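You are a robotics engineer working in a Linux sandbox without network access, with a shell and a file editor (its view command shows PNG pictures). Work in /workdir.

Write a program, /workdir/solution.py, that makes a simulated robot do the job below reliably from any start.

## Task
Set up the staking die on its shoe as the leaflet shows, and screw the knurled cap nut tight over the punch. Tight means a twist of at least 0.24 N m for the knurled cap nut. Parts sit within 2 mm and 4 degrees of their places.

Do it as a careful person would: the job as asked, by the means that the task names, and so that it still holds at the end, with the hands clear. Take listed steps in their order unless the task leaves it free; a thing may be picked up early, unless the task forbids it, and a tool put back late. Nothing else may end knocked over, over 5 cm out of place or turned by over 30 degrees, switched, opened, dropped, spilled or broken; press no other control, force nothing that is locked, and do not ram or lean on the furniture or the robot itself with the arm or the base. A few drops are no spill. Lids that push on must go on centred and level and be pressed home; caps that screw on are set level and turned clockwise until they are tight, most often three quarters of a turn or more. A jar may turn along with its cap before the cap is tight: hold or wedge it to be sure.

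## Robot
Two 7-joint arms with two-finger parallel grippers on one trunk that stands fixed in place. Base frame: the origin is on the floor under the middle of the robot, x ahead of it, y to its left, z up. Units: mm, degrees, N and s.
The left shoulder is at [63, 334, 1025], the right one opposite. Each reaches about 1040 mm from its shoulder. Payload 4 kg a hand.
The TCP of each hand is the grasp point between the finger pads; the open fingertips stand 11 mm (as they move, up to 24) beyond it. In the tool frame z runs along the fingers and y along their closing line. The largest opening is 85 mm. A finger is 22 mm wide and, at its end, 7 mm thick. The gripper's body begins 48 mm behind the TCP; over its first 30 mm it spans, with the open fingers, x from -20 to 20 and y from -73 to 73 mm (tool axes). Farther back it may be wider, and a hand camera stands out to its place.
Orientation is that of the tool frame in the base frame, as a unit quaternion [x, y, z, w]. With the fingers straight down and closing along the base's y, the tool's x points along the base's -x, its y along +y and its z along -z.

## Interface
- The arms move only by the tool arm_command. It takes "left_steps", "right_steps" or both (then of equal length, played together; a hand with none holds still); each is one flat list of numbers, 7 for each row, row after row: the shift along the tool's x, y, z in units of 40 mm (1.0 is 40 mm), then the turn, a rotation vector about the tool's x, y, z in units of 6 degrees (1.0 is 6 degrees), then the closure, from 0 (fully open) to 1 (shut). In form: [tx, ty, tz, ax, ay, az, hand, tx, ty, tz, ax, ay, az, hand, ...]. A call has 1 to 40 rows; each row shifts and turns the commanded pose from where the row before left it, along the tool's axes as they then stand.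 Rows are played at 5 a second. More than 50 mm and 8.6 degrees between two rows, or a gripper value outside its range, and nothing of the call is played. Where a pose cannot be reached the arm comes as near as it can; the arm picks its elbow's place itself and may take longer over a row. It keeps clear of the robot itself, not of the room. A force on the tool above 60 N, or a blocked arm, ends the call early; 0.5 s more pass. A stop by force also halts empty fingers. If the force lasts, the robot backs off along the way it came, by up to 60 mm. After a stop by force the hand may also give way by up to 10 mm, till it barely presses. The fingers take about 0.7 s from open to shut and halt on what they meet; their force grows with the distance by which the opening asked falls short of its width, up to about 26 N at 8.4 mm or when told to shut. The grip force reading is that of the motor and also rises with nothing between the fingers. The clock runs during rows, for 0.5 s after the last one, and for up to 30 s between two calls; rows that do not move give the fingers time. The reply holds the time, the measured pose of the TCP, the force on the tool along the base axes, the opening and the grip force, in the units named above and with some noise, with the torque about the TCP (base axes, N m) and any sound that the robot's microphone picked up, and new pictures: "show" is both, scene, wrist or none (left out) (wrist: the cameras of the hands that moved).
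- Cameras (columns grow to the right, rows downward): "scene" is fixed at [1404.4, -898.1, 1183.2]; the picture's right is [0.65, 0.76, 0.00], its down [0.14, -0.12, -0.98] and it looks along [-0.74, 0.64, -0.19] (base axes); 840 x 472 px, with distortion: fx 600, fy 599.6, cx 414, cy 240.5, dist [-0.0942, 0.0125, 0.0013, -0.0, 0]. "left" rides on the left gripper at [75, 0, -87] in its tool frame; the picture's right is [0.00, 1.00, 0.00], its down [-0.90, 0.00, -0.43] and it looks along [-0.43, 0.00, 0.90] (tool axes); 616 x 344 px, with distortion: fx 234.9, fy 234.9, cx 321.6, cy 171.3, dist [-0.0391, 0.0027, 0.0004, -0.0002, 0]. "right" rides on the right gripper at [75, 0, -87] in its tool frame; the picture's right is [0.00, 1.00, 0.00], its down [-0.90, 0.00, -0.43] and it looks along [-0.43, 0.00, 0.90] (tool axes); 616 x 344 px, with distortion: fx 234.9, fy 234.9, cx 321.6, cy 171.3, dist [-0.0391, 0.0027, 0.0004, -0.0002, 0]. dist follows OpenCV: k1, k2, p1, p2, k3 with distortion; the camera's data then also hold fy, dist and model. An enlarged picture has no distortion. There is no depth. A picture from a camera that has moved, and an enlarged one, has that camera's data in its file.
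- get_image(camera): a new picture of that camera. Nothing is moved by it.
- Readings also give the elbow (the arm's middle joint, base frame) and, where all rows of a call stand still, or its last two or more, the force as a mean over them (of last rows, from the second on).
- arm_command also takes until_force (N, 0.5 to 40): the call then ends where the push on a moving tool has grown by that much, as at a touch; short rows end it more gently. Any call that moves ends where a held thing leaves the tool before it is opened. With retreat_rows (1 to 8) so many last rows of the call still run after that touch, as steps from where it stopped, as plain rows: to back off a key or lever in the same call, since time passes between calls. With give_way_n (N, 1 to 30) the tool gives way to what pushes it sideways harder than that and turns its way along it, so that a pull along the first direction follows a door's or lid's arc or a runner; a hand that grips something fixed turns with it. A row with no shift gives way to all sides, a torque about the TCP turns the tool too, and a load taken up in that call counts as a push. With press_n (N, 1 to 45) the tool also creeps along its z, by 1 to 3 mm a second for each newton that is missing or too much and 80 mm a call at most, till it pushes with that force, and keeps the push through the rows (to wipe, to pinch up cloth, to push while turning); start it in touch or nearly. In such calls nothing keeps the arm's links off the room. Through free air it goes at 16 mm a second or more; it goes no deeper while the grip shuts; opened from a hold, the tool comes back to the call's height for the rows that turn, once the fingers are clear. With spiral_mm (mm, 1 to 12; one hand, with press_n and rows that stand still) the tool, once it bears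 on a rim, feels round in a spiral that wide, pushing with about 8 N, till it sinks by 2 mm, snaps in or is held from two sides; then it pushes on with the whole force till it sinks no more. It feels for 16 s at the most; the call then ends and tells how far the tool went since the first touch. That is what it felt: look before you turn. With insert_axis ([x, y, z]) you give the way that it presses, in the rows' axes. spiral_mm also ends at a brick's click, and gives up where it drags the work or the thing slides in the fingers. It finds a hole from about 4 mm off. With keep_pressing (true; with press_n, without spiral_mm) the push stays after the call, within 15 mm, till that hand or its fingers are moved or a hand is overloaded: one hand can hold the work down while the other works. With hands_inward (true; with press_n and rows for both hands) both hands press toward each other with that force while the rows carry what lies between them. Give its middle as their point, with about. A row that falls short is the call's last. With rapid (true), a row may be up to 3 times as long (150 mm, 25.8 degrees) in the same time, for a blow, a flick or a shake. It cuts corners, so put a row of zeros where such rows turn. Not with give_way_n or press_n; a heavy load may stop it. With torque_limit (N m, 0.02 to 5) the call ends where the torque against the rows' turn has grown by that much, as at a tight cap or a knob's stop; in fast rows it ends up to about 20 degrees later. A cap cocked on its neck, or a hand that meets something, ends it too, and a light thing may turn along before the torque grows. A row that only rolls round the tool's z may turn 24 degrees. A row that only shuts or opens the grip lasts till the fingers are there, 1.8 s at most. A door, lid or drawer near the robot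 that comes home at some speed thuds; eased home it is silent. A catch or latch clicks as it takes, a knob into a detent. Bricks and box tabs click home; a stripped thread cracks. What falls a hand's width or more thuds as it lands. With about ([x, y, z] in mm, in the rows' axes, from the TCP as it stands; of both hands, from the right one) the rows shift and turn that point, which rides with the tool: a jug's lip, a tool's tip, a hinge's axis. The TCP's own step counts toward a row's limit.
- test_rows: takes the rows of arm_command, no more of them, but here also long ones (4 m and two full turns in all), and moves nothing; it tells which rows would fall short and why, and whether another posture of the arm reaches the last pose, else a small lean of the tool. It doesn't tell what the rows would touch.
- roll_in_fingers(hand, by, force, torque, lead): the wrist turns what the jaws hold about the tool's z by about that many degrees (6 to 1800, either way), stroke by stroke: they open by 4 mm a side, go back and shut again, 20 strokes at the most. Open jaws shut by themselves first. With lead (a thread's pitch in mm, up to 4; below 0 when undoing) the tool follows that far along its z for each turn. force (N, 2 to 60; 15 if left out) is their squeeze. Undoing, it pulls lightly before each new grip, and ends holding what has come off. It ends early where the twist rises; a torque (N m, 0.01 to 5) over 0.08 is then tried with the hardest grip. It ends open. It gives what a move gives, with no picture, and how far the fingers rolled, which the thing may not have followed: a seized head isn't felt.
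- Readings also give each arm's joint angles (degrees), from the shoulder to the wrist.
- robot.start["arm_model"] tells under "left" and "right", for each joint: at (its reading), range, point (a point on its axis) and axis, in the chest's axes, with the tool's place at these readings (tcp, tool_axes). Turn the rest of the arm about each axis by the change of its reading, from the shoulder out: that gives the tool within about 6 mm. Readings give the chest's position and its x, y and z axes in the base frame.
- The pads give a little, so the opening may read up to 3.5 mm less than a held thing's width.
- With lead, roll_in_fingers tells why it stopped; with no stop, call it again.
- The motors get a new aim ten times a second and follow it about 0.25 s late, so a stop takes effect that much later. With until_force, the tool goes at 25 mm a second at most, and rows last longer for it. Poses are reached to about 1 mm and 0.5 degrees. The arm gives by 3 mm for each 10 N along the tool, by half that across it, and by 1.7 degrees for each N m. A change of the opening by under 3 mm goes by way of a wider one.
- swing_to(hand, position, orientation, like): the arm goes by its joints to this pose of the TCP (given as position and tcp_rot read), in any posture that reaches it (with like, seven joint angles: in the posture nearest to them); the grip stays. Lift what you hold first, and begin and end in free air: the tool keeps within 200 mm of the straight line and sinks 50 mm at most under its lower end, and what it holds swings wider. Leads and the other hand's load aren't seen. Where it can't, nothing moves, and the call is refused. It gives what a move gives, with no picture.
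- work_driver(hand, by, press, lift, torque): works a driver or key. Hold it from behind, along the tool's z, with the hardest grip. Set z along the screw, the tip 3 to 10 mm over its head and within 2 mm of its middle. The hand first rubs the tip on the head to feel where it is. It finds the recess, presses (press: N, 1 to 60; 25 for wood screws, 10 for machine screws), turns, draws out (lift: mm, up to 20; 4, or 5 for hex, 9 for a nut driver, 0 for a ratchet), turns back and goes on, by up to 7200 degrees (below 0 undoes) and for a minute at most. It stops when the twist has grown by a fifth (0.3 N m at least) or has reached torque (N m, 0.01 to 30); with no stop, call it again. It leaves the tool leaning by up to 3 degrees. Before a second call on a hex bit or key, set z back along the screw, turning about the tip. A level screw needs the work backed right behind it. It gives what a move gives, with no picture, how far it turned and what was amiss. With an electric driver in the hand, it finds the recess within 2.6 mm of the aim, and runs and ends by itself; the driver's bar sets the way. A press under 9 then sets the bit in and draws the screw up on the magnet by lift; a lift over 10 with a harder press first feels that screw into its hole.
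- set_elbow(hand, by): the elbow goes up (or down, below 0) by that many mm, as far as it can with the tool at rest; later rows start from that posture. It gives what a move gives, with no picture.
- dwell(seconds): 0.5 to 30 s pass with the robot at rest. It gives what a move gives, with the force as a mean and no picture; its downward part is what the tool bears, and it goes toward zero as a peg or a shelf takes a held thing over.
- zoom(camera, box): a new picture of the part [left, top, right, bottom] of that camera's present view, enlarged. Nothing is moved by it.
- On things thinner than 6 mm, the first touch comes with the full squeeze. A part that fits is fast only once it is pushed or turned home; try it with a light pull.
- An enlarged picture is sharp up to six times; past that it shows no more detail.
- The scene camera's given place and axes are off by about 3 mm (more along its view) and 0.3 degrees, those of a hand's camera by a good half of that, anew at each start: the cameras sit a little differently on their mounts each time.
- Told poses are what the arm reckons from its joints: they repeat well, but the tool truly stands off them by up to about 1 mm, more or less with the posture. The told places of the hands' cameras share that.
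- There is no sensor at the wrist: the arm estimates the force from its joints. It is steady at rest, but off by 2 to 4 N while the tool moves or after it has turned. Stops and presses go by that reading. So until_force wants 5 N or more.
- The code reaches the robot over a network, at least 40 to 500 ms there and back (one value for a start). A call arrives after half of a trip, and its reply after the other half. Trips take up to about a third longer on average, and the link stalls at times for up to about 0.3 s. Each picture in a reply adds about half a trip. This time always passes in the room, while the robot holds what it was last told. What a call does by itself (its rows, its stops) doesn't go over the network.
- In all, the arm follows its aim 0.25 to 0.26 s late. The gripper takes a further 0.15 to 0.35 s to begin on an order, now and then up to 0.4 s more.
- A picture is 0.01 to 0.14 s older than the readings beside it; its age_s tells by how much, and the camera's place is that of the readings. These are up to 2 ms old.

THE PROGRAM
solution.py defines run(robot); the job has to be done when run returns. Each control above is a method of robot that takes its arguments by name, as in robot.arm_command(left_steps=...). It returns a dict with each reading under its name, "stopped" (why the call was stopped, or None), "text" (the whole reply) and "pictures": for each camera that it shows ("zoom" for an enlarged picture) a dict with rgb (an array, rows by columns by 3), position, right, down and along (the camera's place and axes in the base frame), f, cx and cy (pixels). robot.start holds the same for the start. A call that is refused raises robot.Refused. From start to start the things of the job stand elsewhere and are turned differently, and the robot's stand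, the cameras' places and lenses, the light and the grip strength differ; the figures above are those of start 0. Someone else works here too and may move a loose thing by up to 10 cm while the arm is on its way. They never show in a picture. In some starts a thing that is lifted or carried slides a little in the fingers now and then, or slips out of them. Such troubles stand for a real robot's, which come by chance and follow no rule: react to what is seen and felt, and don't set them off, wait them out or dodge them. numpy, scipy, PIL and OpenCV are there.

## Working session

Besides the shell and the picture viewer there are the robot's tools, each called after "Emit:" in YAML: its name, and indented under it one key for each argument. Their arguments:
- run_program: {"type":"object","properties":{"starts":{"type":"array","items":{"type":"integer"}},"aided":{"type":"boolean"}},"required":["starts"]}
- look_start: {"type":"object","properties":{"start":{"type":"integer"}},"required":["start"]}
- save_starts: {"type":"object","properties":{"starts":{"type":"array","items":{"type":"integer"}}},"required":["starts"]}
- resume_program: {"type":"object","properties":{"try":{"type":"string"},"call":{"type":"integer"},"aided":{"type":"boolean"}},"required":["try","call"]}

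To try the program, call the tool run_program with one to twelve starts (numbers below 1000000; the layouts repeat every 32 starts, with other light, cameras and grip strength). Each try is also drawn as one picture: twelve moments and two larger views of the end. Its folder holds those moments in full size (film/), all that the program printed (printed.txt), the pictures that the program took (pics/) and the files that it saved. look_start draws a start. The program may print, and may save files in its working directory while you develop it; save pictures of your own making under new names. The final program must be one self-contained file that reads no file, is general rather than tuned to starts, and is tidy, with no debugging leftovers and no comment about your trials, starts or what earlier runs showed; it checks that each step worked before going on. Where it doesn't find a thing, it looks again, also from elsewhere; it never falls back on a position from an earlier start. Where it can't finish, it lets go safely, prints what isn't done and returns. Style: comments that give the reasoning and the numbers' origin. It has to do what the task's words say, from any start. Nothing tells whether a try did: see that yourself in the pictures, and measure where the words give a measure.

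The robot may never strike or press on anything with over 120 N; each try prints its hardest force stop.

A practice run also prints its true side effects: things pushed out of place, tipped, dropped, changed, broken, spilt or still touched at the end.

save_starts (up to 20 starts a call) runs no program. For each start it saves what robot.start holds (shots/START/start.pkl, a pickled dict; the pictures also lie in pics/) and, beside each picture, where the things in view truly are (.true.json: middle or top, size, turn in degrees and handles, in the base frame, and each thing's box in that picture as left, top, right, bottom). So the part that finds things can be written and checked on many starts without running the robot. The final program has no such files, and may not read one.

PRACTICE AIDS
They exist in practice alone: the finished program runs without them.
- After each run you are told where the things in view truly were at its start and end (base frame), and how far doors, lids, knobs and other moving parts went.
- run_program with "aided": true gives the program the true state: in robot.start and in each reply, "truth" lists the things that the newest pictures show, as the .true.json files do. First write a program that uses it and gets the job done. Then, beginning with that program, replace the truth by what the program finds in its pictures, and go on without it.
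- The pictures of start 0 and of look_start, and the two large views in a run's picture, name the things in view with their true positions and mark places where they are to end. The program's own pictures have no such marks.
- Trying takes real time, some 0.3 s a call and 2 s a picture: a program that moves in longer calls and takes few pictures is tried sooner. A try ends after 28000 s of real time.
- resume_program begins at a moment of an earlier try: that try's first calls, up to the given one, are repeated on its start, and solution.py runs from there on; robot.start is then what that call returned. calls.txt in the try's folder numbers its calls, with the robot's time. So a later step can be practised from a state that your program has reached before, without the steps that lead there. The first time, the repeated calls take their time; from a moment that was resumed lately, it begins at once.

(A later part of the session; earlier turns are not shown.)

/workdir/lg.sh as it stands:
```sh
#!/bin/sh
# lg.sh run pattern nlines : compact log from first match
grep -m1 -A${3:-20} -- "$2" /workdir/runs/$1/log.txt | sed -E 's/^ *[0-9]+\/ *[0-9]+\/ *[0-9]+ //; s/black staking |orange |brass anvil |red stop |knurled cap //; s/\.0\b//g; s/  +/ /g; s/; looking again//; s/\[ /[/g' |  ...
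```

```bash
cd /workdir && ./lg.sh 039_start433 "inspect black" 75 125 | grep -E "True|plan|>>|creep"
```

```text
c8 inspect punch True [618.6 94.1 746.6] y-87 t84.2 0.44/173 0.43/167 [([619, 95, 747], 84)]
c14 creep short 3.7 [0. 5.9 7.2]
c16 >> punch: it was hemmed in and has been pushed aside
c40 inspect punch True [616.9 9.6 746.6] y-86 t84.5 0.58/256 0.56/245 [([617, 10, 747], 84)]
c40 plan left cost 3.1 w10 lean 15 th 83 STATION [460. -20. 746.5] y0 t84
c68 inspect punch True [460.4 -18. 746.6] y2 t84.4 0.53/229 0.52/219 [([461, -18, 747], 84)]
c68 plan right cost 1 w18 lean 9 th 75 
c96 inspect punch True [515.3 104.7 807. ] y101 t0.1 0.69/191 0.61/164 [([515, 105, 807], 0)]
c96 >> Stopped, as test. Not done: tightening the cap nut.
```

```bash
cd /workdir && cat build.sh && ./build.sh dev && wc -l src/* solution.py && cat ms.sh lg.sh
```

```text
#!/bin/sh
cd /workdir; cat src/*.py > solution.py; for f in "$@"; do cat exp/$f.py >> solution.py; done; python3 -c "
import time;t=time.time();exec(open('solution.py').read());print('ok %.1f'%(time.time()-t))"; date
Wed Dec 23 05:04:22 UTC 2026
    99 src/10_geometry.py
   151 src/20_shapes.py
    55 src/21_dims.py
    32 src/22_hand.py
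   228 src/30_pictures.py
   108 src/40_search.py
   114 src/45_bench.py
    92 src/50_kinematics.py
   242 src/60_arm.py
   130 src/70_grasps.py
   200 src/80_eyes.py
    93 src/85_wrench.py
   269 src/90_job.py
  1930 solution.py
  3743 total
#!/bin/sh
# mishap summary of a batch
for d in /workdir/runs/$1_*; do echo "${d##*start}: $(grep -E '>>|says|inspect.*False|STATION|twist [0-9.]* [lr]' $d/log.txt | grep -v Done | sed -E 's/^ *[0-9]+\/ *[0-9]+\/ *[0-9]+ c([0-9]+) /\1 /; s/black staking |orange |brass anvil |red stop |knurled cap //; s/punch plate/plate/; s/nest plate/nest/; s/>> //; s/; looking again//; s/plan .*STATION.*/ST/; s/inspect (.*) False.*/no \1/; s/it slipped out.*/slip/; s/it is not where.*/moved/; s/the fingers find no room.*/noroom/; s/the fingers did not.*/nohold/' | cut -c1-60| uniq -c -f1 | sed -E 's/^ +1 //; s/^ +([0-9]+) /\1x /' | tr '\n' ';')"; done
#!/bin/sh
# lg.sh run pattern nlines : compact log from first match
grep -m1 -A${3:-20} -- "$2" /workdir/runs/$1/log.txt | sed -E 's/^ *[0-9]+\/ *[0-9]+\/ *[0-9]+ //; s/black staking |orange |brass anvil |red stop |knurled cap //; s/\.0\b//g; s/  +/ /g; s/; looking again//; s/\[ /[/g' | grep -v "stop stopped in row" | cut -c1-${4:-170}
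```

```bash
cd /workdir && cat src/10_geometry* src/20_shapes* src/21_dims* src/22_hand*
```

```text
from collections import namedtuple
from contextlib import suppress
from functools import cached_property

import cv2
import numpy as np
from scipy import ndimage
from scipy.linalg import block_diag
from scipy.spatial import cKDTree
from scipy.spatial.transform import Rotation

# ---------------------------------------------------------------------------
# Geometry. Poses are 4x4 matrices (or stacks of them); mm and degrees.
# ---------------------------------------------------------------------------

X, Y, Z = np.eye(3)
RANDOM = np.random.default_rng(0)


def unit(v):
    return v / np.maximum(np.linalg.norm(v, axis=-1, keepdims=True), 1e-12)


def pose(rot=np.eye(3), at=(0, 0, 0)):
    rot, at = np.asarray(rot, float), np.asarray(at, float)
    T = np.zeros(np.broadcast_shapes(rot.shape[:-2], at.shape[:-1]) + (4, 4))
    T[..., :3, :3], T[..., :3, 3], T[..., 3, 3] = rot, at, 1
    return T


def shift(by):
    return pose(at=by)


def turn(axis, degrees=1.0):
    vec = np.radians(np.asarray(degrees, float))[..., None] * axis
    rot = Rotation.from_rotvec(vec.reshape(-1, 3)).as_matrix()
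    return pose(rot.reshape(vec.shape[:-1] + (3, 3)))


def inverse(T):
    rot = np.swapaxes(T[..., :3, :3], -1, -2)
    return pose(rot, -(rot @ T[..., :3, 3:])[..., 0])


def carry(T, points):
    """Points (n, 3) through one pose, or through each of a stack."""
    return points @ np.swapaxes(T[..., :3, :3], -1, -2) + T[..., None, :3, 3]


def carry_balls(T, balls):
    points = carry(T, balls[..., :3])
    return np.concatenate([points, np.broadcast_to(balls[..., 3:], points[..., :1].shape)], -1)


def as_balls(points, radius=0.0):
    return np.concatenate([points, np.full(points[..., :1].shape, radius)], -1)


def least_gap(sets, balls):
    """How near each set of balls (..., n, 4) comes to these balls."""
    sets = sets[..., None, :]
    return (np.linalg.norm(sets[..., :3] - balls[:, :3], axis=-1) - sets[..., 3] - balls[:, 3]).min((-2, -1))


def apart(A, B):
    return np.linalg.norm((A - B)[:3, 3])


def turn_vector(A, B):
    """The turn from pose A to pose B, in A's axes."""
    return Rotation.from_matrix(A[:3, :3].T @ B[:3, :3]).as_rotvec(degrees=True)


def angle(a, b):
    return np.degrees(np.arccos(np.clip(np.sum(unit(a) * unit(b), -1), -1, 1)))


def heading(v):
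    return np.degrees(np.arctan2(v[..., 1], v[..., 0]))


def pointing(way, start=Z):
    """The least turn that takes one direction to another."""
    return turn(unit(np.cross(start, way) + 1e-9 * X), angle(start, way))


def between(A, B, mm=40.0, degrees=8.0):
    """Even steps on the straight way from pose A, ending with B; by default as long as a row may be."""
    way, twist = B[:3, 3] - A[:3, 3], turn_vector(A, B)
    count = int(max(np.linalg.norm(way) / mm, np.linalg.norm(twist) / degrees)) + 1
    share = np.arange(1, count + 1) / count
    return shift(share[:, None] * way) @ A @ turn(twist, share)


def grid(*axes):
    return np.stack(np.meshgrid(*axes, indexing="ij"), -1).reshape(-1, len(axes)).astype(float)


# ---------------------------------------------------------------------------
# Shapes. One model of each thing serves to find it in pictures and to keep
# the hand clear of it.
# ---------------------------------------------------------------------------

TINTS = ("dark", "grey", "bleached", "green", "red", "orange", "brass", "other")
GREEN = TINTS.index("green")
# Directions about 20 degrees apart, spread over the sphere by the golden angle.
ASPECTS = (turn(Z, 137.5 * np.arange(120)) @ turn(Y, np.degrees(np.arccos(np.linspace(1, -1, 120)))))[:, :3, 2]


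class Sweep:
    """A profile of (radius, z) pairs, z rising, swept round a vertical axis or round a core rectangle."""

    def __init__(self, *profile, at=(0, 0), core=(0, 0), hole=False):
        self.r, self.z = np.array(profile, float).T
        self.at, self.core, self.hole = np.array(at, float), np.array(core, float), hole

    def moved(self, by):
        return Sweep(*zip(self.r, self.z + by[2]), at=self.at + by[:2], core=self.core, hole=self.hole)

    def distance(self, p):
        """Distance from the surface, below zero inside."""
        out = np.abs(p[..., :2] - self.at) - self.core
        aside = np.hypot(np.maximum(out[..., 0], 0), np.maximum(out[..., 1], 0))
        aside += np.minimum(np.maximum(out[..., 0], out[..., 1]), 0) - np.interp(p[..., 2], self.z, self.r)
        beyond = np.maximum(self.z[0] - p[..., 2], p[..., 2] - self.z[-1]) - 0.5 * self.hole  # holes cut through
        return np.hypot(np.maximum(aside, 0), np.maximum(beyond, 0)) + np.minimum(np.maximum(aside, beyond), 0)

    def rim(self, r, z, step):
        """Points and tangents of the loop at (r, z): four arcs and four straight sides."""
        a, b = self.core
        ends = np.cumsum([0] + [np.pi * r / 2, 2 * a, np.pi * r / 2, 2 * b] * 2)
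        count = max(12, int(ends[-1] / step))
        run = (np.arange(count) + 0.5) * ends[-1] / count
        way = np.interp(run, ends, np.pi / 2 * np.array([0, 1, 1, 2, 2, 3, 3, 4, 4]))
        x = np.interp(run, ends, [a, a, -a, -a, -a, -a, a, a, a]) + r * np.cos(way) + self.at[0]
        y = np.interp(run, ends, [b, b, b, b, -b, -b, -b, -b, b]) + r * np.sin(way) + self.at[1]
        return np.column_stack([x, y, 0 * x + z, -np.sin(way), np.cos(way), 0 * x])

    def outline(self, eye, step):
        """Points and tangents where the line of sight grazes the round walls."""
        lines = [np.zeros((0, 6))]
        to = eye[:2] - self.at
        for r0, r1, z0, z1 in zip(self.r, self.r[1:], self.z, self.z[1:]):
            if self.hole or self.core.any() or z1 - z0 < 2:
                continue
            graze = (r0 + (r1 - r0) * (eye[2] - z0) / (z1 - z0)) / (np.hypot(*to) + 1e-9)
            for side in (-1, 1) if abs(graze) < 1 else ():
                way = np.arctan2(to[1], to[0]) + side * np.arccos(graze)
                out = np.array([np.cos(way), np.sin(way), 0])
                count = max(1, round((z1 - z0) / step))
                along = out * (r1 - r0) + Z * (z1 - z0)
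                points = [*self.at, z0] + out * r0 + np.outer((np.arange(count) + 0.5) / count, along)
                lines.append(np.hstack([points, np.tile(unit(along), (count, 1))]))
        return np.vstack(lines)


class Shape:
    """A rigid thing made of sweeps; its z axis is up when it sits in the die.

    `usual` is the share of its edges that pictures usually show, `rests` are
    the turns in which it can lie, and the tints tell how well each class of
    colour speaks for it.
    """

    def __init__(self, name, *sweeps, usual, rests=(np.eye(4),), **tints):
        self.name, self.sweeps, self.usual, self.rests = name, sweeps, usual, np.array(rests)
        self.tints = np.array([tints.get(tint, 0) for tint in TINTS], np.float32)
        self.loose = len(rests) > 1
        self.low = np.min([[*(s.at - s.core - s.r.max()), s.z[0]] for s in sweeps], 0)
        self.high = np.max([[*(s.at + s.core + s.r.max()), s.z[-1]] for s in sweeps], 0)
        self.size, self.middle = self.high - self.low, (self.low + self.high) / 2
        self.corners = grid(*zip(self.low, self.high))
        self.round = not sweeps[0].core.any()
        self.step = np.clip(self.size.max() / 80, 0.8, 4)
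        self.rims = np.vstack([s.rim(r, z, self.step) for s in sweeps for r, z in zip(s.r, s.z)])
        self.sketches = np.full((len(ASPECTS), 64, 6), np.nan, np.float32)

    @cached_property
    def filling(self):
        """Points well inside: from any side they show in the shape's own colour."""
        points = RANDOM.uniform(self.low, self.high, (3000, 3))
        return points[self.distance(points) < -min(1.5, self.size.min() / 4)][:20]

    @cached_property
    def balls(self):
        return as_balls(self.rims[::len(self.rims) // 80, :3])

    def centre(self, T):
        return carry(T, self.middle[None])[..., 0, :]

    def lowest(self, T):
        return (T[..., 2, :3] @ self.rims[::3, :3].T).min(-1) + T[..., 2, 3]

    def distance(self, p, holes=True):
        d = np.min([s.distance(p) for s in self.sweeps if not s.hole], 0)
        return np.max([d] + [-s.distance(p) for s in self.sweeps if s.hole and holes], 0)

    def hides(self, points, eye):
        """Which points this shape covers from the eye (all in its own frame)."""
        way = unit(eye - points) + 1e-9
        a, b = (self.low - points) / way, (self.high - points) / way
        run, leave = np.maximum(np.minimum(a, b).max(1), 0) + 0.4, np.maximum(a, b).min(1)
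        hidden = np.zeros(len(points), bool)
        for stride in np.geomspace(0.4, 12, 24):
            going = np.flatnonzero(~hidden & (run < leave))
            if not len(going):
                break
            d = self.distance(points[going] + run[going, None] * way[going])
            hidden[going] = d < -0.05
            run[going] += np.maximum(d, stride)
        return hidden

    def edges(self, eye):
        """Points and tangents of the edges that show from the eye."""
        edges = np.vstack([self.rims] + [s.outline(eye, self.step) for s in self.sweeps])
        return edges[~self.hides(edges[:, :3], eye)]

    def sketch(self, toward):
        """A few of the edges that show from each direction, worked out once for the nearest aspect."""
        aspect = (toward @ ASPECTS.T).argmax(1)
        for i in np.unique(aspect[np.isnan(self.sketches[aspect, 0, 0])]):
            edges = self.edges(self.middle + 400 * ASPECTS[i])
            self.sketches[i] = edges[np.linspace(0, len(edges) - 1, self.sketches.shape[1]).astype(int)]
        return self.sketches[aspect]


class Thing:
    """A shape, and where it was seen last."""

    def __init__(self, shape, T):
        self.shape, self.pose = shape, T

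    @property
    def centre(self):
        return self.shape.centre(self.pose)

    def hides(self, points, eye):
        back = inverse(self.pose)
        return self.shape.hides(carry(back, points), carry(back, np.atleast_2d(eye)))

    def room(self, balls):
        """How far each ball (x, y, z, radius) is from it; beyond 25 mm only roughly."""
        local = carry(inverse(self.pose), balls[:, :3])
        gap = (np.abs(local - self.shape.middle) - self.shape.size / 2).max(1)
        near = gap - balls[:, 3] < 25
        gap[near] = self.shape.distance(local[near], holes=False)
        return gap - balls[:, 3]


def rod(r, z0, z1, **where):
    return Sweep((r, z0), (r, z1), **where)


def slab(length, width, z0, z1, corner=0.5, **where):
    return rod(corner, z0, z1, core=(length / 2 - corner, width / 2 - corner), **where)


def screws(x, y, z):
    return [rod(3.3, z, z + 0.8, at=at) for at in grid([-x, x], [-y, y])]


ROUND_RESTS = turn(Y, [0, 90, 180])
FLAT_RESTS = [*turn(X, [0, 0, 0, 180, 180, 90, -90]), *turn(Y, [90, -90])]

# Sizes as measured in enlarged pictures from several sides, good to about 0.1 mm.
SHOE = Shape("shoe", Sweep((1.5, 0.8), (1.5, 19), (0.5, 20), core=(83.5, 48.5)), *screws(76, 41, 20),
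             Sweep((10, 8.2), (10, 18.5), (11.5, 20), hole=True),
             *[Sweep((8, 20), (8, 89), (6, 92), at=(62 * s, 0)) for s in (-1, 1)],
             *[Sweep((3, 20), (3, 28), (2, 29), at=(31 * s, 15 * s)) for s in (-1, 1)],
             usual=0.5, dark=1, grey=1, bleached=1)
BUSH = Shape("brass anvil bush", Sweep((8.7, 0), (9.7, 1), (9.7, 11.5), (14, 11.5), (14, 22.5), (13, 23.5)),
             rod(2, 21.5, 23.5, hole=True),
             usual=0.35, rests=ROUND_RESTS, brass=1, bleached=0.7, grey=0.5, orange=0.3, dark=0.2, green=0.2)
NEST = Shape("orange nest plate", slab(86, 56, 0.4, 9.7, 5.3), rod(14.4, 0.4, 9.7, hole=True),
             *[rod(3.2, 0.4, 9.7, at=(31 * s, 15 * s), hole=True) for s in (-1, 1)],
             *[slab(15.5, 11.5, 9.7, 15.6, at=(32 * s, -18 * s)) for s in (-1, 1)],
             usual=0.65, rests=FLAT_RESTS, orange=1, red=0.6, brass=0.5)
COLLAR = Shape("red stop collar", Sweep((13.2, 0), (14, 0.8), (14, 39.2), (13.2, 40)),
               Sweep((9.45, 0), (8.25, 1.2), (8.25, 38.8), (9.45, 40), hole=True),
               usual=0.4, rests=ROUND_RESTS[:2], red=1, orange=0.4, dark=0.3)
PLATE = Shape("punch plate", slab(159.4, 51.5, 0.6, 13.7, 8), rod(11.8, 13.7, 28),
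              Sweep((5.1, 0.6), (5.1, 26.5), (6.5, 28), hole=True),
              *[rod(8.3, 0.6, 13.7, at=(62 * s, 0), hole=True) for s in (-1, 1)],
              usual=0.65, rests=FLAT_RESTS, grey=1, bleached=1, dark=0.6, green=0.1)
PUNCH = Shape("black staking punch",
              Sweep((1.5, 0), (2.5, 2), (2.5, 8), (5, 13), (5, 52), (9, 52), (9, 62), (8, 63)),
              usual=0.4, rests=turn(Y, [84, 84, 84, 180]), dark=1, grey=0.8, bleached=0.3)
NUT = Shape("knurled cap nut", Sweep((17.5, 0), (17.5, 23.5), (16, 25)), rod(12, 0, 21, hole=True),
            usual=0.4, rests=ROUND_RESTS, grey=1, bleached=1, dark=0.7, green=0.2)
NUT_WIDTH = 35.6  # over its knurl
PEG_RACK = Shape("rack with pegs", slab(76, 310, 0.6, 13.6, 6), *screws(30.5, 147.5, 13.6),
                 rod(10, 0.6, 13.6, at=(0, -120), hole=True), rod(7, 13.6, 24, at=(0, -60)), rod(7, 13.6, 24),
                 rod(11, 13.6, 22, at=(0, 60)), rod(11, 13.6, 55.6, at=(0, 120)),
                 rod(5.2, 13.6, 55.6, at=(0, 120), hole=True),
                 usual=0.65, dark=1, grey=1, bleached=1)
RIB_RACK = Shape("rack with ribs", slab(90, 310, 0, 6, 6), *screws(37.5, 147.5, 6),
                 *[slab(49.5, 8, 6, 14, at=(0, y)) for y in (-128, -72, 15, 95)],
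                 usual=0.5, dark=1, grey=1, bleached=1)
# The leaflet's board and the frames printed on it.
LEAFLET = Shape("leaflet", slab(420, 300, -2, 0), Sweep((0.5, 0), core=(201, 130), at=(0, -11)),
                Sweep((0.5, 0), core=(201, 43), at=(0, -11)), Sweep((0.5, 0), core=(100, 86), at=(0, 32)),
                usual=0.6, rests=turn(X, [62]), dark=1, grey=1, bleached=1, orange=0.7, brass=0.7)


def fingertip(width):
    """How far the fingertips stand beyond the TCP: they swing on links of 57.5 mm, from 11 mm when open."""
    return np.sqrt(57.5 ** 2 - (width / 2 - 5.5) ** 2) - 33


def finger_balls(width, tip):
    """Both fingers as balls (x, y, z, radius) in the tool frame: the pads and their ribs first, then their links."""
    half = width / 2
    one = np.vstack([grid([-7.5, -2.5, 2.5, 7.5], [half + 3.75], tip - np.array([4, 9, 15, 21, 27, 33]), [4.3]),
                     grid([-4, 4], [half + 10], [tip - 9, tip - 17], [4.3]),
                     grid([0], [half + 7.5], [tip - 24, tip - 32], [7]),
                     grid([-12, 0, 12], [half + 9], [tip - 46], [10]),
                     grid([-6, 6], [half + 24], [tip - 51], [12]),
                     grid([-11, 11], [half / 2 + 10], [tip / 2 - 62], [11]),
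                     grid([-6, 6], [half / 2 + 42], [tip / 2 - 66], [14]),
                     grid([0], [57], [1.6 * tip - 103], [17])])
    return np.stack([one, one * [1, -1, 1, 1]], 1).reshape(-1, 4)


PAD_BALLS = 60
# The gripper's body, the wrist, the camera, the box behind it and the plug opposite, each with a few mm to spare.
BODY_BALLS = np.vstack([grid([-20, 0, 20], [-26, 0, 26], [-85], [21]), grid([0], [0], [-112, -137], [46]),
                        grid([0], [0], [-168, -200, -235, -270], [52]),
                        grid([83], [-8, 8], [-104], [26]), grid([55], [0], [-115], [20]),
                        grid([66], [-32, 0, 32], [-152], [24]), grid([-42], [0], [-100, -118], [22])])


def hand_balls(width, gap=0.0):
    """The whole hand, open by a gap on each side of a width, but reaching as far as when it has shut on it."""
    return np.vstack([finger_balls(width + 2 * gap, fingertip(width)), BODY_BALLS])
```

Emit:
run_program:
  starts: [429,430,431,434,435,436,438,439,440,441,442,443]
  aided: true

```text
start 429: the program ran to its end; ended at 875 s after 472 calls; force stops 0; side effects: none; picture: runs/040_start429/film.png
truly, at the start (base frame, mm): brass anvil bush middle [547.0, 303.0, 752.0], turned -46.0 degrees; orange nest plate middle [567.0, -35.0, 748.0], turned -162.0 degrees; punch plate middle [351.0, 226.0, 767.0], turned -107.0 degrees; black staking punch middle [448.0, 273.0, 747.0], turned -44.0 degrees; red stop collar middle [548.0, 222.0, 760.0], turned -62.0 degrees; red stop collar middle [643.0, 292.0, 760.0], turned 103.0 degrees; knurled cap nut middle [583.0, 42.0, 752.0], turned 98.0 degrees; leaflet middle [532.0, 459.0, 873.0], turned -2.0 degrees
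truly, at the end (base frame, mm): brass anvil bush middle [515.0, 155.0, 760.0], turned -51.0 degrees; orange nest plate middle [515.0, 155.0, 768.0], turned 180.0 degrees; punch plate middle [515.0, 155.0, 814.0], turned 180.0 degrees; black staking punch middle [515.0, 155.0, 807.0], turned 177.0 degrees; red stop collar middle [453.0, 155.0, 780.0], turned -107.0 degrees; red stop collar middle [577.0, 155.0, 780.0], turned 82.0 degrees; knurled cap nut middle [515.0, 155.0, 830.0], turned 93.0 degrees; leaflet middle [532.0, 459.0, 873.0], turned -2.0 degrees
Done: the die is set up, and the cap nut is home and stands a twist of 0.37 N m.

start 430: the program ran to its end; ended at 1047 s after 533 calls; force stops 0; side effects: none; picture: runs/040_start430/film.png
truly, at the start (base frame, mm): brass anvil bush middle [671.0, 188.0, 752.0], turned 126.0 degrees; orange nest plate middle [496.0, -105.0, 758.0], turned 163.0 degrees; punch plate middle [500.0, 152.0, 763.0], turned 13.0 degrees; black staking punch middle [710.0, -95.0, 753.0], turned -98.0 degrees; red stop collar middle [462.0, 69.0, 766.0], turned -174.0 degrees; red stop collar middle [635.0, -108.0, 760.0], turned -108.0 degrees; knurled cap nut middle [752.0, 194.0, 752.0], turned 158.0 degrees; leaflet middle [667.0, 336.0, 873.0], turned -1.0 degrees
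truly, at the end (base frame, mm): brass anvil bush middle [615.0, 55.0, 760.0], turned 100.0 degrees; orange nest plate middle [615.0, 55.0, 768.0], turned -180.0 degrees; punch plate middle [615.0, 55.0, 814.0], turned 0.0 degrees; black staking punch middle [615.0, 55.0, 807.0], turned -169.0 degrees; red stop collar middle [677.0, 55.0, 780.0], turned 149.0 degrees; red stop collar middle [553.0, 55.0, 780.0], turned -86.0 degrees; knurled cap nut middle [615.0, 55.0, 830.0], turned 125.0 degrees
Done: the die is set up, and the cap nut is home and stands a twist of 0.41 N m.

start 431: the program ran to its end; ended at 873 s after 440 calls; force stops 0; side effects: none; picture: runs/040_start431/film.png
truly, at the start (base frame, mm): brass anvil bush middle [668.0, -215.0, 753.0], turned -126.0 degrees; orange nest plate middle [556.0, -243.0, 762.0], turned -108.0 degrees; punch plate middle [613.0, 146.0, 758.0], turned -46.0 degrees; black staking punch middle [472.0, -59.0, 747.0], turned -4.0 degrees; red stop collar middle [539.0, -122.0, 760.0], turned 55.0 degrees; red stop collar middle [597.0, -137.0, 760.0], turned -77.0 degrees; knurled cap nut middle [659.0, -109.0, 766.0], turned 125.0 degrees
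truly, at the end (base frame, mm): brass anvil bush middle [580.0, -7.0, 760.0], turned -70.0 degrees; orange nest plate middle [580.0, -7.0, 768.0], turned -45.0 degrees; punch plate middle [580.0, -7.0, 814.0], turned -45.0 degrees; black staking punch middle [580.0, -8.0, 807.0], turned 124.0 degrees; red stop collar middle [624.0, -51.0, 780.0], turned 73.0 degrees; red stop collar middle [536.0, 36.0, 780.0], turned -59.0 degrees; knurled cap nut middle [580.0, -7.0, 830.0], turned 113.0 degrees
Done: the die is set up, and the cap nut is home and stands a twist of 0.54 N m.

start 434: the program ran to its end; ended at 883 s after 444 calls; force stops 0; side effects: none; picture: runs/040_start434/film.png
truly, at the start (base frame, mm): brass anvil bush middle [500.0, -137.0, 752.0], turned -95.0 degrees; orange nest plate middle [545.0, -55.0, 748.0], turned -118.0 degrees; punch plate middle [405.0, 158.0, 763.0], turned -33.0 degrees; black staking punch middle [649.0, -84.0, 747.0], turned -160.0 degrees; red stop collar middle [648.0, -18.0, 760.0], turned -132.0 degrees; red stop collar middle [794.0, 175.0, 760.0], turned -75.0 degrees; knurled cap nut middle [750.0, -33.0, 766.0], turned 0.0 degrees; leaflet middle [591.0, 349.0, 873.0], turned -4.0 degrees
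truly, at the end (base frame, mm): brass anvil bush middle [565.0, 55.0, 760.0], turned -58.0 degrees; orange nest plate middle [565.0, 55.0, 768.0], turned 180.0 degrees; punch plate middle [565.0, 55.0, 814.0], turned 0.0 degrees; black staking punch middle [565.0, 55.0, 807.0], turned -169.0 degrees; red stop collar middle [503.0, 55.0, 780.0], turned -147.0 degrees; red stop collar middle [627.0, 56.0, 780.0], turned -66.0 degrees; knurled cap nut middle [565.0, 55.0, 830.0], turned -2.0 degrees
Done: the die is set up, and the cap nut is home and stands a twist of 0.50 N m.

start 435: the program ran to its end; ended at 945 s after 476 calls; force stops 0; side effects: none; picture: runs/040_start435/film.png
truly, at the start (base frame, mm): brass anvil bush middle [768.0, -3.0, 752.0], turned 37.0 degrees; orange nest plate middle [373.0, 155.0, 759.0], turned -117.0 degrees; punch plate middle [525.0, -82.0, 754.0], turned -165.0 degrees; black staking punch middle [425.0, 25.0, 747.0], turned -140.0 degrees; red stop collar middle [474.0, 171.0, 760.0], turned -129.0 degrees; red stop collar middle [539.0, 248.0, 760.0], turned 116.0 degrees; knurled cap nut middle [594.0, 3.0, 752.0], turned 0.0 degrees; leaflet middle [569.0, 414.0, 873.0], turned 4.0 degrees
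truly, at the end (base frame, mm): brass anvil bush middle [515.0, 105.0, 760.0], turned 19.0 degrees; orange nest plate middle [515.0, 105.0, 768.0], turned -180.0 degrees; punch plate middle [515.0, 105.0, 814.0], turned 180.0 degrees; black staking punch middle [515.0, 105.0, 807.0], turned -174.0 degrees; red stop collar middle [577.0, 106.0, 780.0], turned -139.0 degrees; red stop collar middle [453.0, 105.0, 780.0], turned 112.0 degrees; knurled cap nut middle [515.0, 105.0, 830.0], turned -7.0 degrees
Done: the die is set up, and the cap nut is home and stands a twist of 0.45 N m.

start 436: the program ran to its end; ended at 916 s after 464 calls; force stops 0; side effects: none; picture: runs/040_start436/film.png
truly, at the start (base frame, mm): brass anvil bush middle [636.0, 225.0, 752.0], turned -113.0 degrees; orange nest plate middle [509.0, -118.0, 748.0], turned -97.0 degrees; punch plate middle [337.0, 38.0, 758.0], turned -109.0 degrees; black staking punch middle [597.0, -131.0, 747.0], turned 104.0 degrees; red stop collar middle [722.0, 198.0, 760.0], turned 160.0 degrees; red stop collar middle [587.0, -76.0, 760.0], turned -138.0 degrees; knurled cap nut middle [825.0, 150.0, 752.0], turned 171.0 degrees; leaflet middle [652.0, 361.0, 873.0], turned -1.0 degrees
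truly, at the end (base frame, mm): brass anvil bush middle [565.0, 55.0, 760.0], turned -121.0 degrees; orange nest plate middle [565.0, 55.0, 768.0], turned 0.0 degrees; punch plate middle [565.0, 55.0, 814.0], turned 0.0 degrees; black staking punch middle [565.0, 55.0, 807.0], turned -161.0 degrees; red stop collar middle [503.0, 55.0, 780.0], turned 100.0 degrees; red stop collar middle [627.0, 55.0, 780.0], turned -140.0 degrees; knurled cap nut middle [565.0, 55.0, 830.0], turned 93.0 degrees
Done: the die is set up, and the cap nut is home and stands a twist of 0.45 N m.

start 438: the program ran to its end; ended at 1015 s after 565 calls; force stops 0; side effects: none; picture: runs/040_start438/film.png
truly, at the start (base frame, mm): brass anvil bush middle [531.0, 17.0, 752.0], turned -30.0 degrees; orange nest plate middle [355.0, -81.0, 756.0], turned 180.0 degrees; punch plate middle [422.0, 141.0, 767.0], turned 38.0 degrees; black staking punch middle [630.0, -82.0, 747.0], turned 65.0 degrees; red stop collar middle [616.0, 6.0, 760.0], turned 93.0 degrees; red stop collar middle [540.0, 237.0, 760.0], turned -88.0 degrees; knurled cap nut middle [822.0, 159.0, 752.0], turned -12.0 degrees; leaflet middle [614.0, 408.0, 873.0], turned 5.0 degrees
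truly, at the end (base frame, mm): brass anvil bush middle [565.0, 105.0, 760.0], turned -10.0 degrees; orange nest plate middle [565.0, 105.0, 768.0], turned 0.0 degrees; punch plate middle [565.0, 105.0, 814.0], turned 0.0 degrees; black staking punch middle [565.0, 105.0, 807.0], turned -177.0 degrees; red stop collar middle [503.0, 105.0, 780.0], turned 113.0 degrees; red stop collar middle [627.0, 105.0, 780.0], turned -118.0 degrees; knurled cap nut middle [565.0, 105.0, 830.0], turned -99.0 degrees
solution.py:400: RuntimeWarning: overflow encountered in multiply
  return np.array([np.minimum(4 * cv2.distanceTransform(b, cv2.DIST_L2, 3), 255) for b in blank], np.uint8)
Done: the die is set up, and the cap nut is home and stands a twist of 0.51 N m.

start 439: the program ran to its end; ended at 793 s after 434 calls; force stops 0; side effects: none; picture: runs/040_start439/film.png
truly, at the start (base frame, mm): brass anvil bush middle [441.0, -94.0, 752.0], turned -12.0 degrees; orange nest plate middle [286.0, -111.0, 752.0], turned -86.0 degrees; punch plate middle [464.0, 175.0, 757.0], turned 18.0 degrees; black staking punch middle [765.0, 81.0, 747.0], turned -91.0 degrees; red stop collar middle [571.0, -109.0, 760.0], turned 92.0 degrees; red stop collar middle [395.0, -171.0, 760.0], turned -91.0 degrees; knurled cap nut middle [655.0, -14.0, 766.0], turned -65.0 degrees; leaflet middle [520.0, 348.0, 873.0], turned -2.0 degrees
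truly, at the end (base frame, mm): brass anvil bush middle [515.0, 55.0, 760.0], turned 7.0 degrees; orange nest plate middle [515.0, 55.0, 768.0], turned 0.0 degrees; punch plate middle [515.0, 55.0, 814.0], turned 0.0 degrees; black staking punch middle [515.0, 55.0, 807.0], turned 123.0 degrees; red stop collar middle [577.0, 55.0, 780.0], turned 91.0 degrees; red stop collar middle [453.0, 55.0, 780.0], turned -91.0 degrees; knurled cap nut middle [515.0, 55.0, 830.0], turned -61.0 degrees; leaflet middle [520.0, 348.0, 873.0], turned -2.0 degrees
Done: the die is set up, and the cap nut is home and stands a twist of 0.32 N m.

start 440: the program ran to its end; ended at 1002 s after 447 calls; force stops 0; side effects: none; picture: runs/040_start440/film.png
truly, at the start (base frame, mm): brass anvil bush middle [741.0, 12.0, 752.0], turned 118.0 degrees; orange nest plate middle [568.0, -71.0, 748.0], turned 124.0 degrees; punch plate middle [332.0, 106.0, 766.0], turned 132.0 degrees; black staking punch middle [681.0, -113.0, 747.0], turned -77.0 degrees; red stop collar middle [454.0, -4.0, 760.0], turned -71.0 degrees; red stop collar middle [745.0, 152.0, 754.0], turned 89.0 degrees; knurled cap nut middle [748.0, -88.0, 752.0], turned -108.0 degrees; leaflet middle [596.0, 349.0, 873.0], turned 3.0 degrees
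truly, at the end (base frame, mm): brass anvil bush middle [515.0, 105.0, 760.0], turned -177.0 degrees; orange nest plate middle [515.0, 105.0, 768.0], turned 180.0 degrees; punch plate middle [515.0, 105.0, 814.0], turned 180.0 degrees; black staking punch middle [515.0, 105.0, 807.0], turned -155.0 degrees; red stop collar middle [577.0, 106.0, 780.0], turned -51.0 degrees; red stop collar middle [453.0, 105.0, 780.0], turned -6.0 degrees; knurled cap nut middle [515.0, 105.0, 830.0], turned -91.0 degrees
Done: the die is set up, and the cap nut is home and stands a twist of 0.34 N m.

start 441: the program ran to its end; ended at 891 s after 445 calls; force stops 0; side effects: none; picture: runs/040_start441/film.png
truly, at the start (base frame, mm): brass anvil bush middle [566.0, 145.0, 752.0], turned -93.0 degrees; orange nest plate middle [322.0, -85.0, 762.0], turned 160.0 degrees; punch plate middle [514.0, -70.0, 754.0], turned -30.0 degrees; black staking punch middle [576.0, 203.0, 747.0], turned 109.0 degrees; red stop collar middle [665.0, -12.0, 774.0], turned -115.0 degrees; red stop collar middle [677.0, -64.0, 774.0], turned 14.0 degrees; knurled cap nut middle [773.0, 149.0, 752.0], turned -166.0 degrees; leaflet middle [491.0, 345.0, 873.0], turned 0.0 degrees
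truly, at the end (base frame, mm): brass anvil bush middle [515.0, 55.0, 760.0], turned -102.0 degrees; orange nest plate middle [515.0, 55.0, 768.0], turned -180.0 degrees; punch plate middle [515.0, 55.0, 814.0], turned 0.0 degrees; black staking punch middle [515.0, 55.0, 807.0], turned 140.0 degrees; red stop collar middle [577.0, 55.0, 780.0], turned -104.0 degrees; red stop collar middle [453.0, 55.0, 780.0], turned 71.0 degrees; knurled cap nut middle [515.0, 55.0, 830.0], turned -166.0 degrees; leaflet middle [491.0, 345.0, 873.0], turned 0.0 degrees
Done: the die is set up, and the cap nut is home and stands a twist of 0.53 N m.

start 442: the program ran to its end; ended at 999 s after 551 calls; force stops 0; side effects: none; picture: runs/040_start442/film.png
truly, at the start (base frame, mm): brass anvil bush middle [796.0, 201.0, 752.0], turned -128.0 degrees; orange nest plate middle [415.0, 174.0, 754.0], turned 178.0 degrees; punch plate middle [406.0, 274.0, 760.0], turned -172.0 degrees; black staking punch middle [648.0, 224.0, 747.0], turned 72.0 degrees; red stop collar middle [498.0, -25.0, 760.0], turned 38.0 degrees; red stop collar middle [556.0, 42.0, 760.0], turned -150.0 degrees; knurled cap nut middle [567.0, 294.0, 752.0], turned 7.0 degrees; leaflet middle [556.0, 470.0, 873.0], turned 0.0 degrees
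truly, at the end (base frame, mm): brass anvil bush middle [565.0, 155.0, 760.0], turned -144.0 degrees; orange nest plate middle [565.0, 155.0, 768.0], turned 0.0 degrees; punch plate middle [565.0, 155.0, 814.0], turned 180.0 degrees; black staking punch middle [565.0, 155.0, 807.0], turned 169.0 degrees; red stop collar middle [627.0, 155.0, 780.0], turned 46.0 degrees; red stop collar middle [503.0, 155.0, 780.0], turned -135.0 degrees; knurled cap nut middle [565.0, 155.0, 830.0], turned -40.0 degrees
Done: the die is set up, and the cap nut is home and stands a twist of 0.49 N m.

start 443: the program ran to its end; ended at 798 s after 444 calls; force stops 0; side effects: none; picture: runs/040_start443/film.png
truly, at the start (base frame, mm): brass anvil bush middle [616.0, -125.0, 753.0], turned -41.0 degrees; orange nest plate middle [329.0, -9.0, 759.0], turned 153.0 degrees; punch plate middle [476.0, 185.0, 763.0], turned 29.0 degrees; black staking punch middle [681.0, -9.0, 747.0], turned -179.0 degrees; red stop collar middle [503.0, -39.0, 760.0], turned -179.0 degrees; red stop collar middle [653.0, 88.0, 760.0], turned 15.0 degrees; knurled cap nut middle [723.0, -192.0, 752.0], turned 80.0 degrees; leaflet middle [801.0, 176.0, 873.0], turned -42.0 degrees; scorched impeller middle [787.0, -313.0, 756.0], turned -45.0 degrees
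truly, at the end (base frame, mm): brass anvil bush middle [580.0, -7.0, 760.0], turned -43.0 degrees; orange nest plate middle [580.0, -7.0, 768.0], turned 135.0 degrees; punch plate middle [580.0, -7.0, 814.0], turned -45.0 degrees; black staking punch middle [580.0, -7.0, 807.0], turned 126.0 degrees; red stop collar middle [624.0, -51.0, 780.0], turned 147.0 degrees; red stop collar middle [536.0, 37.0, 780.0], turned -6.0 degrees; knurled cap nut middle [580.0, -7.0, 830.0], turned 88.0 degrees
Done: the die is set up, and the cap nut is home and stands a twist of 0.55 N m.
```

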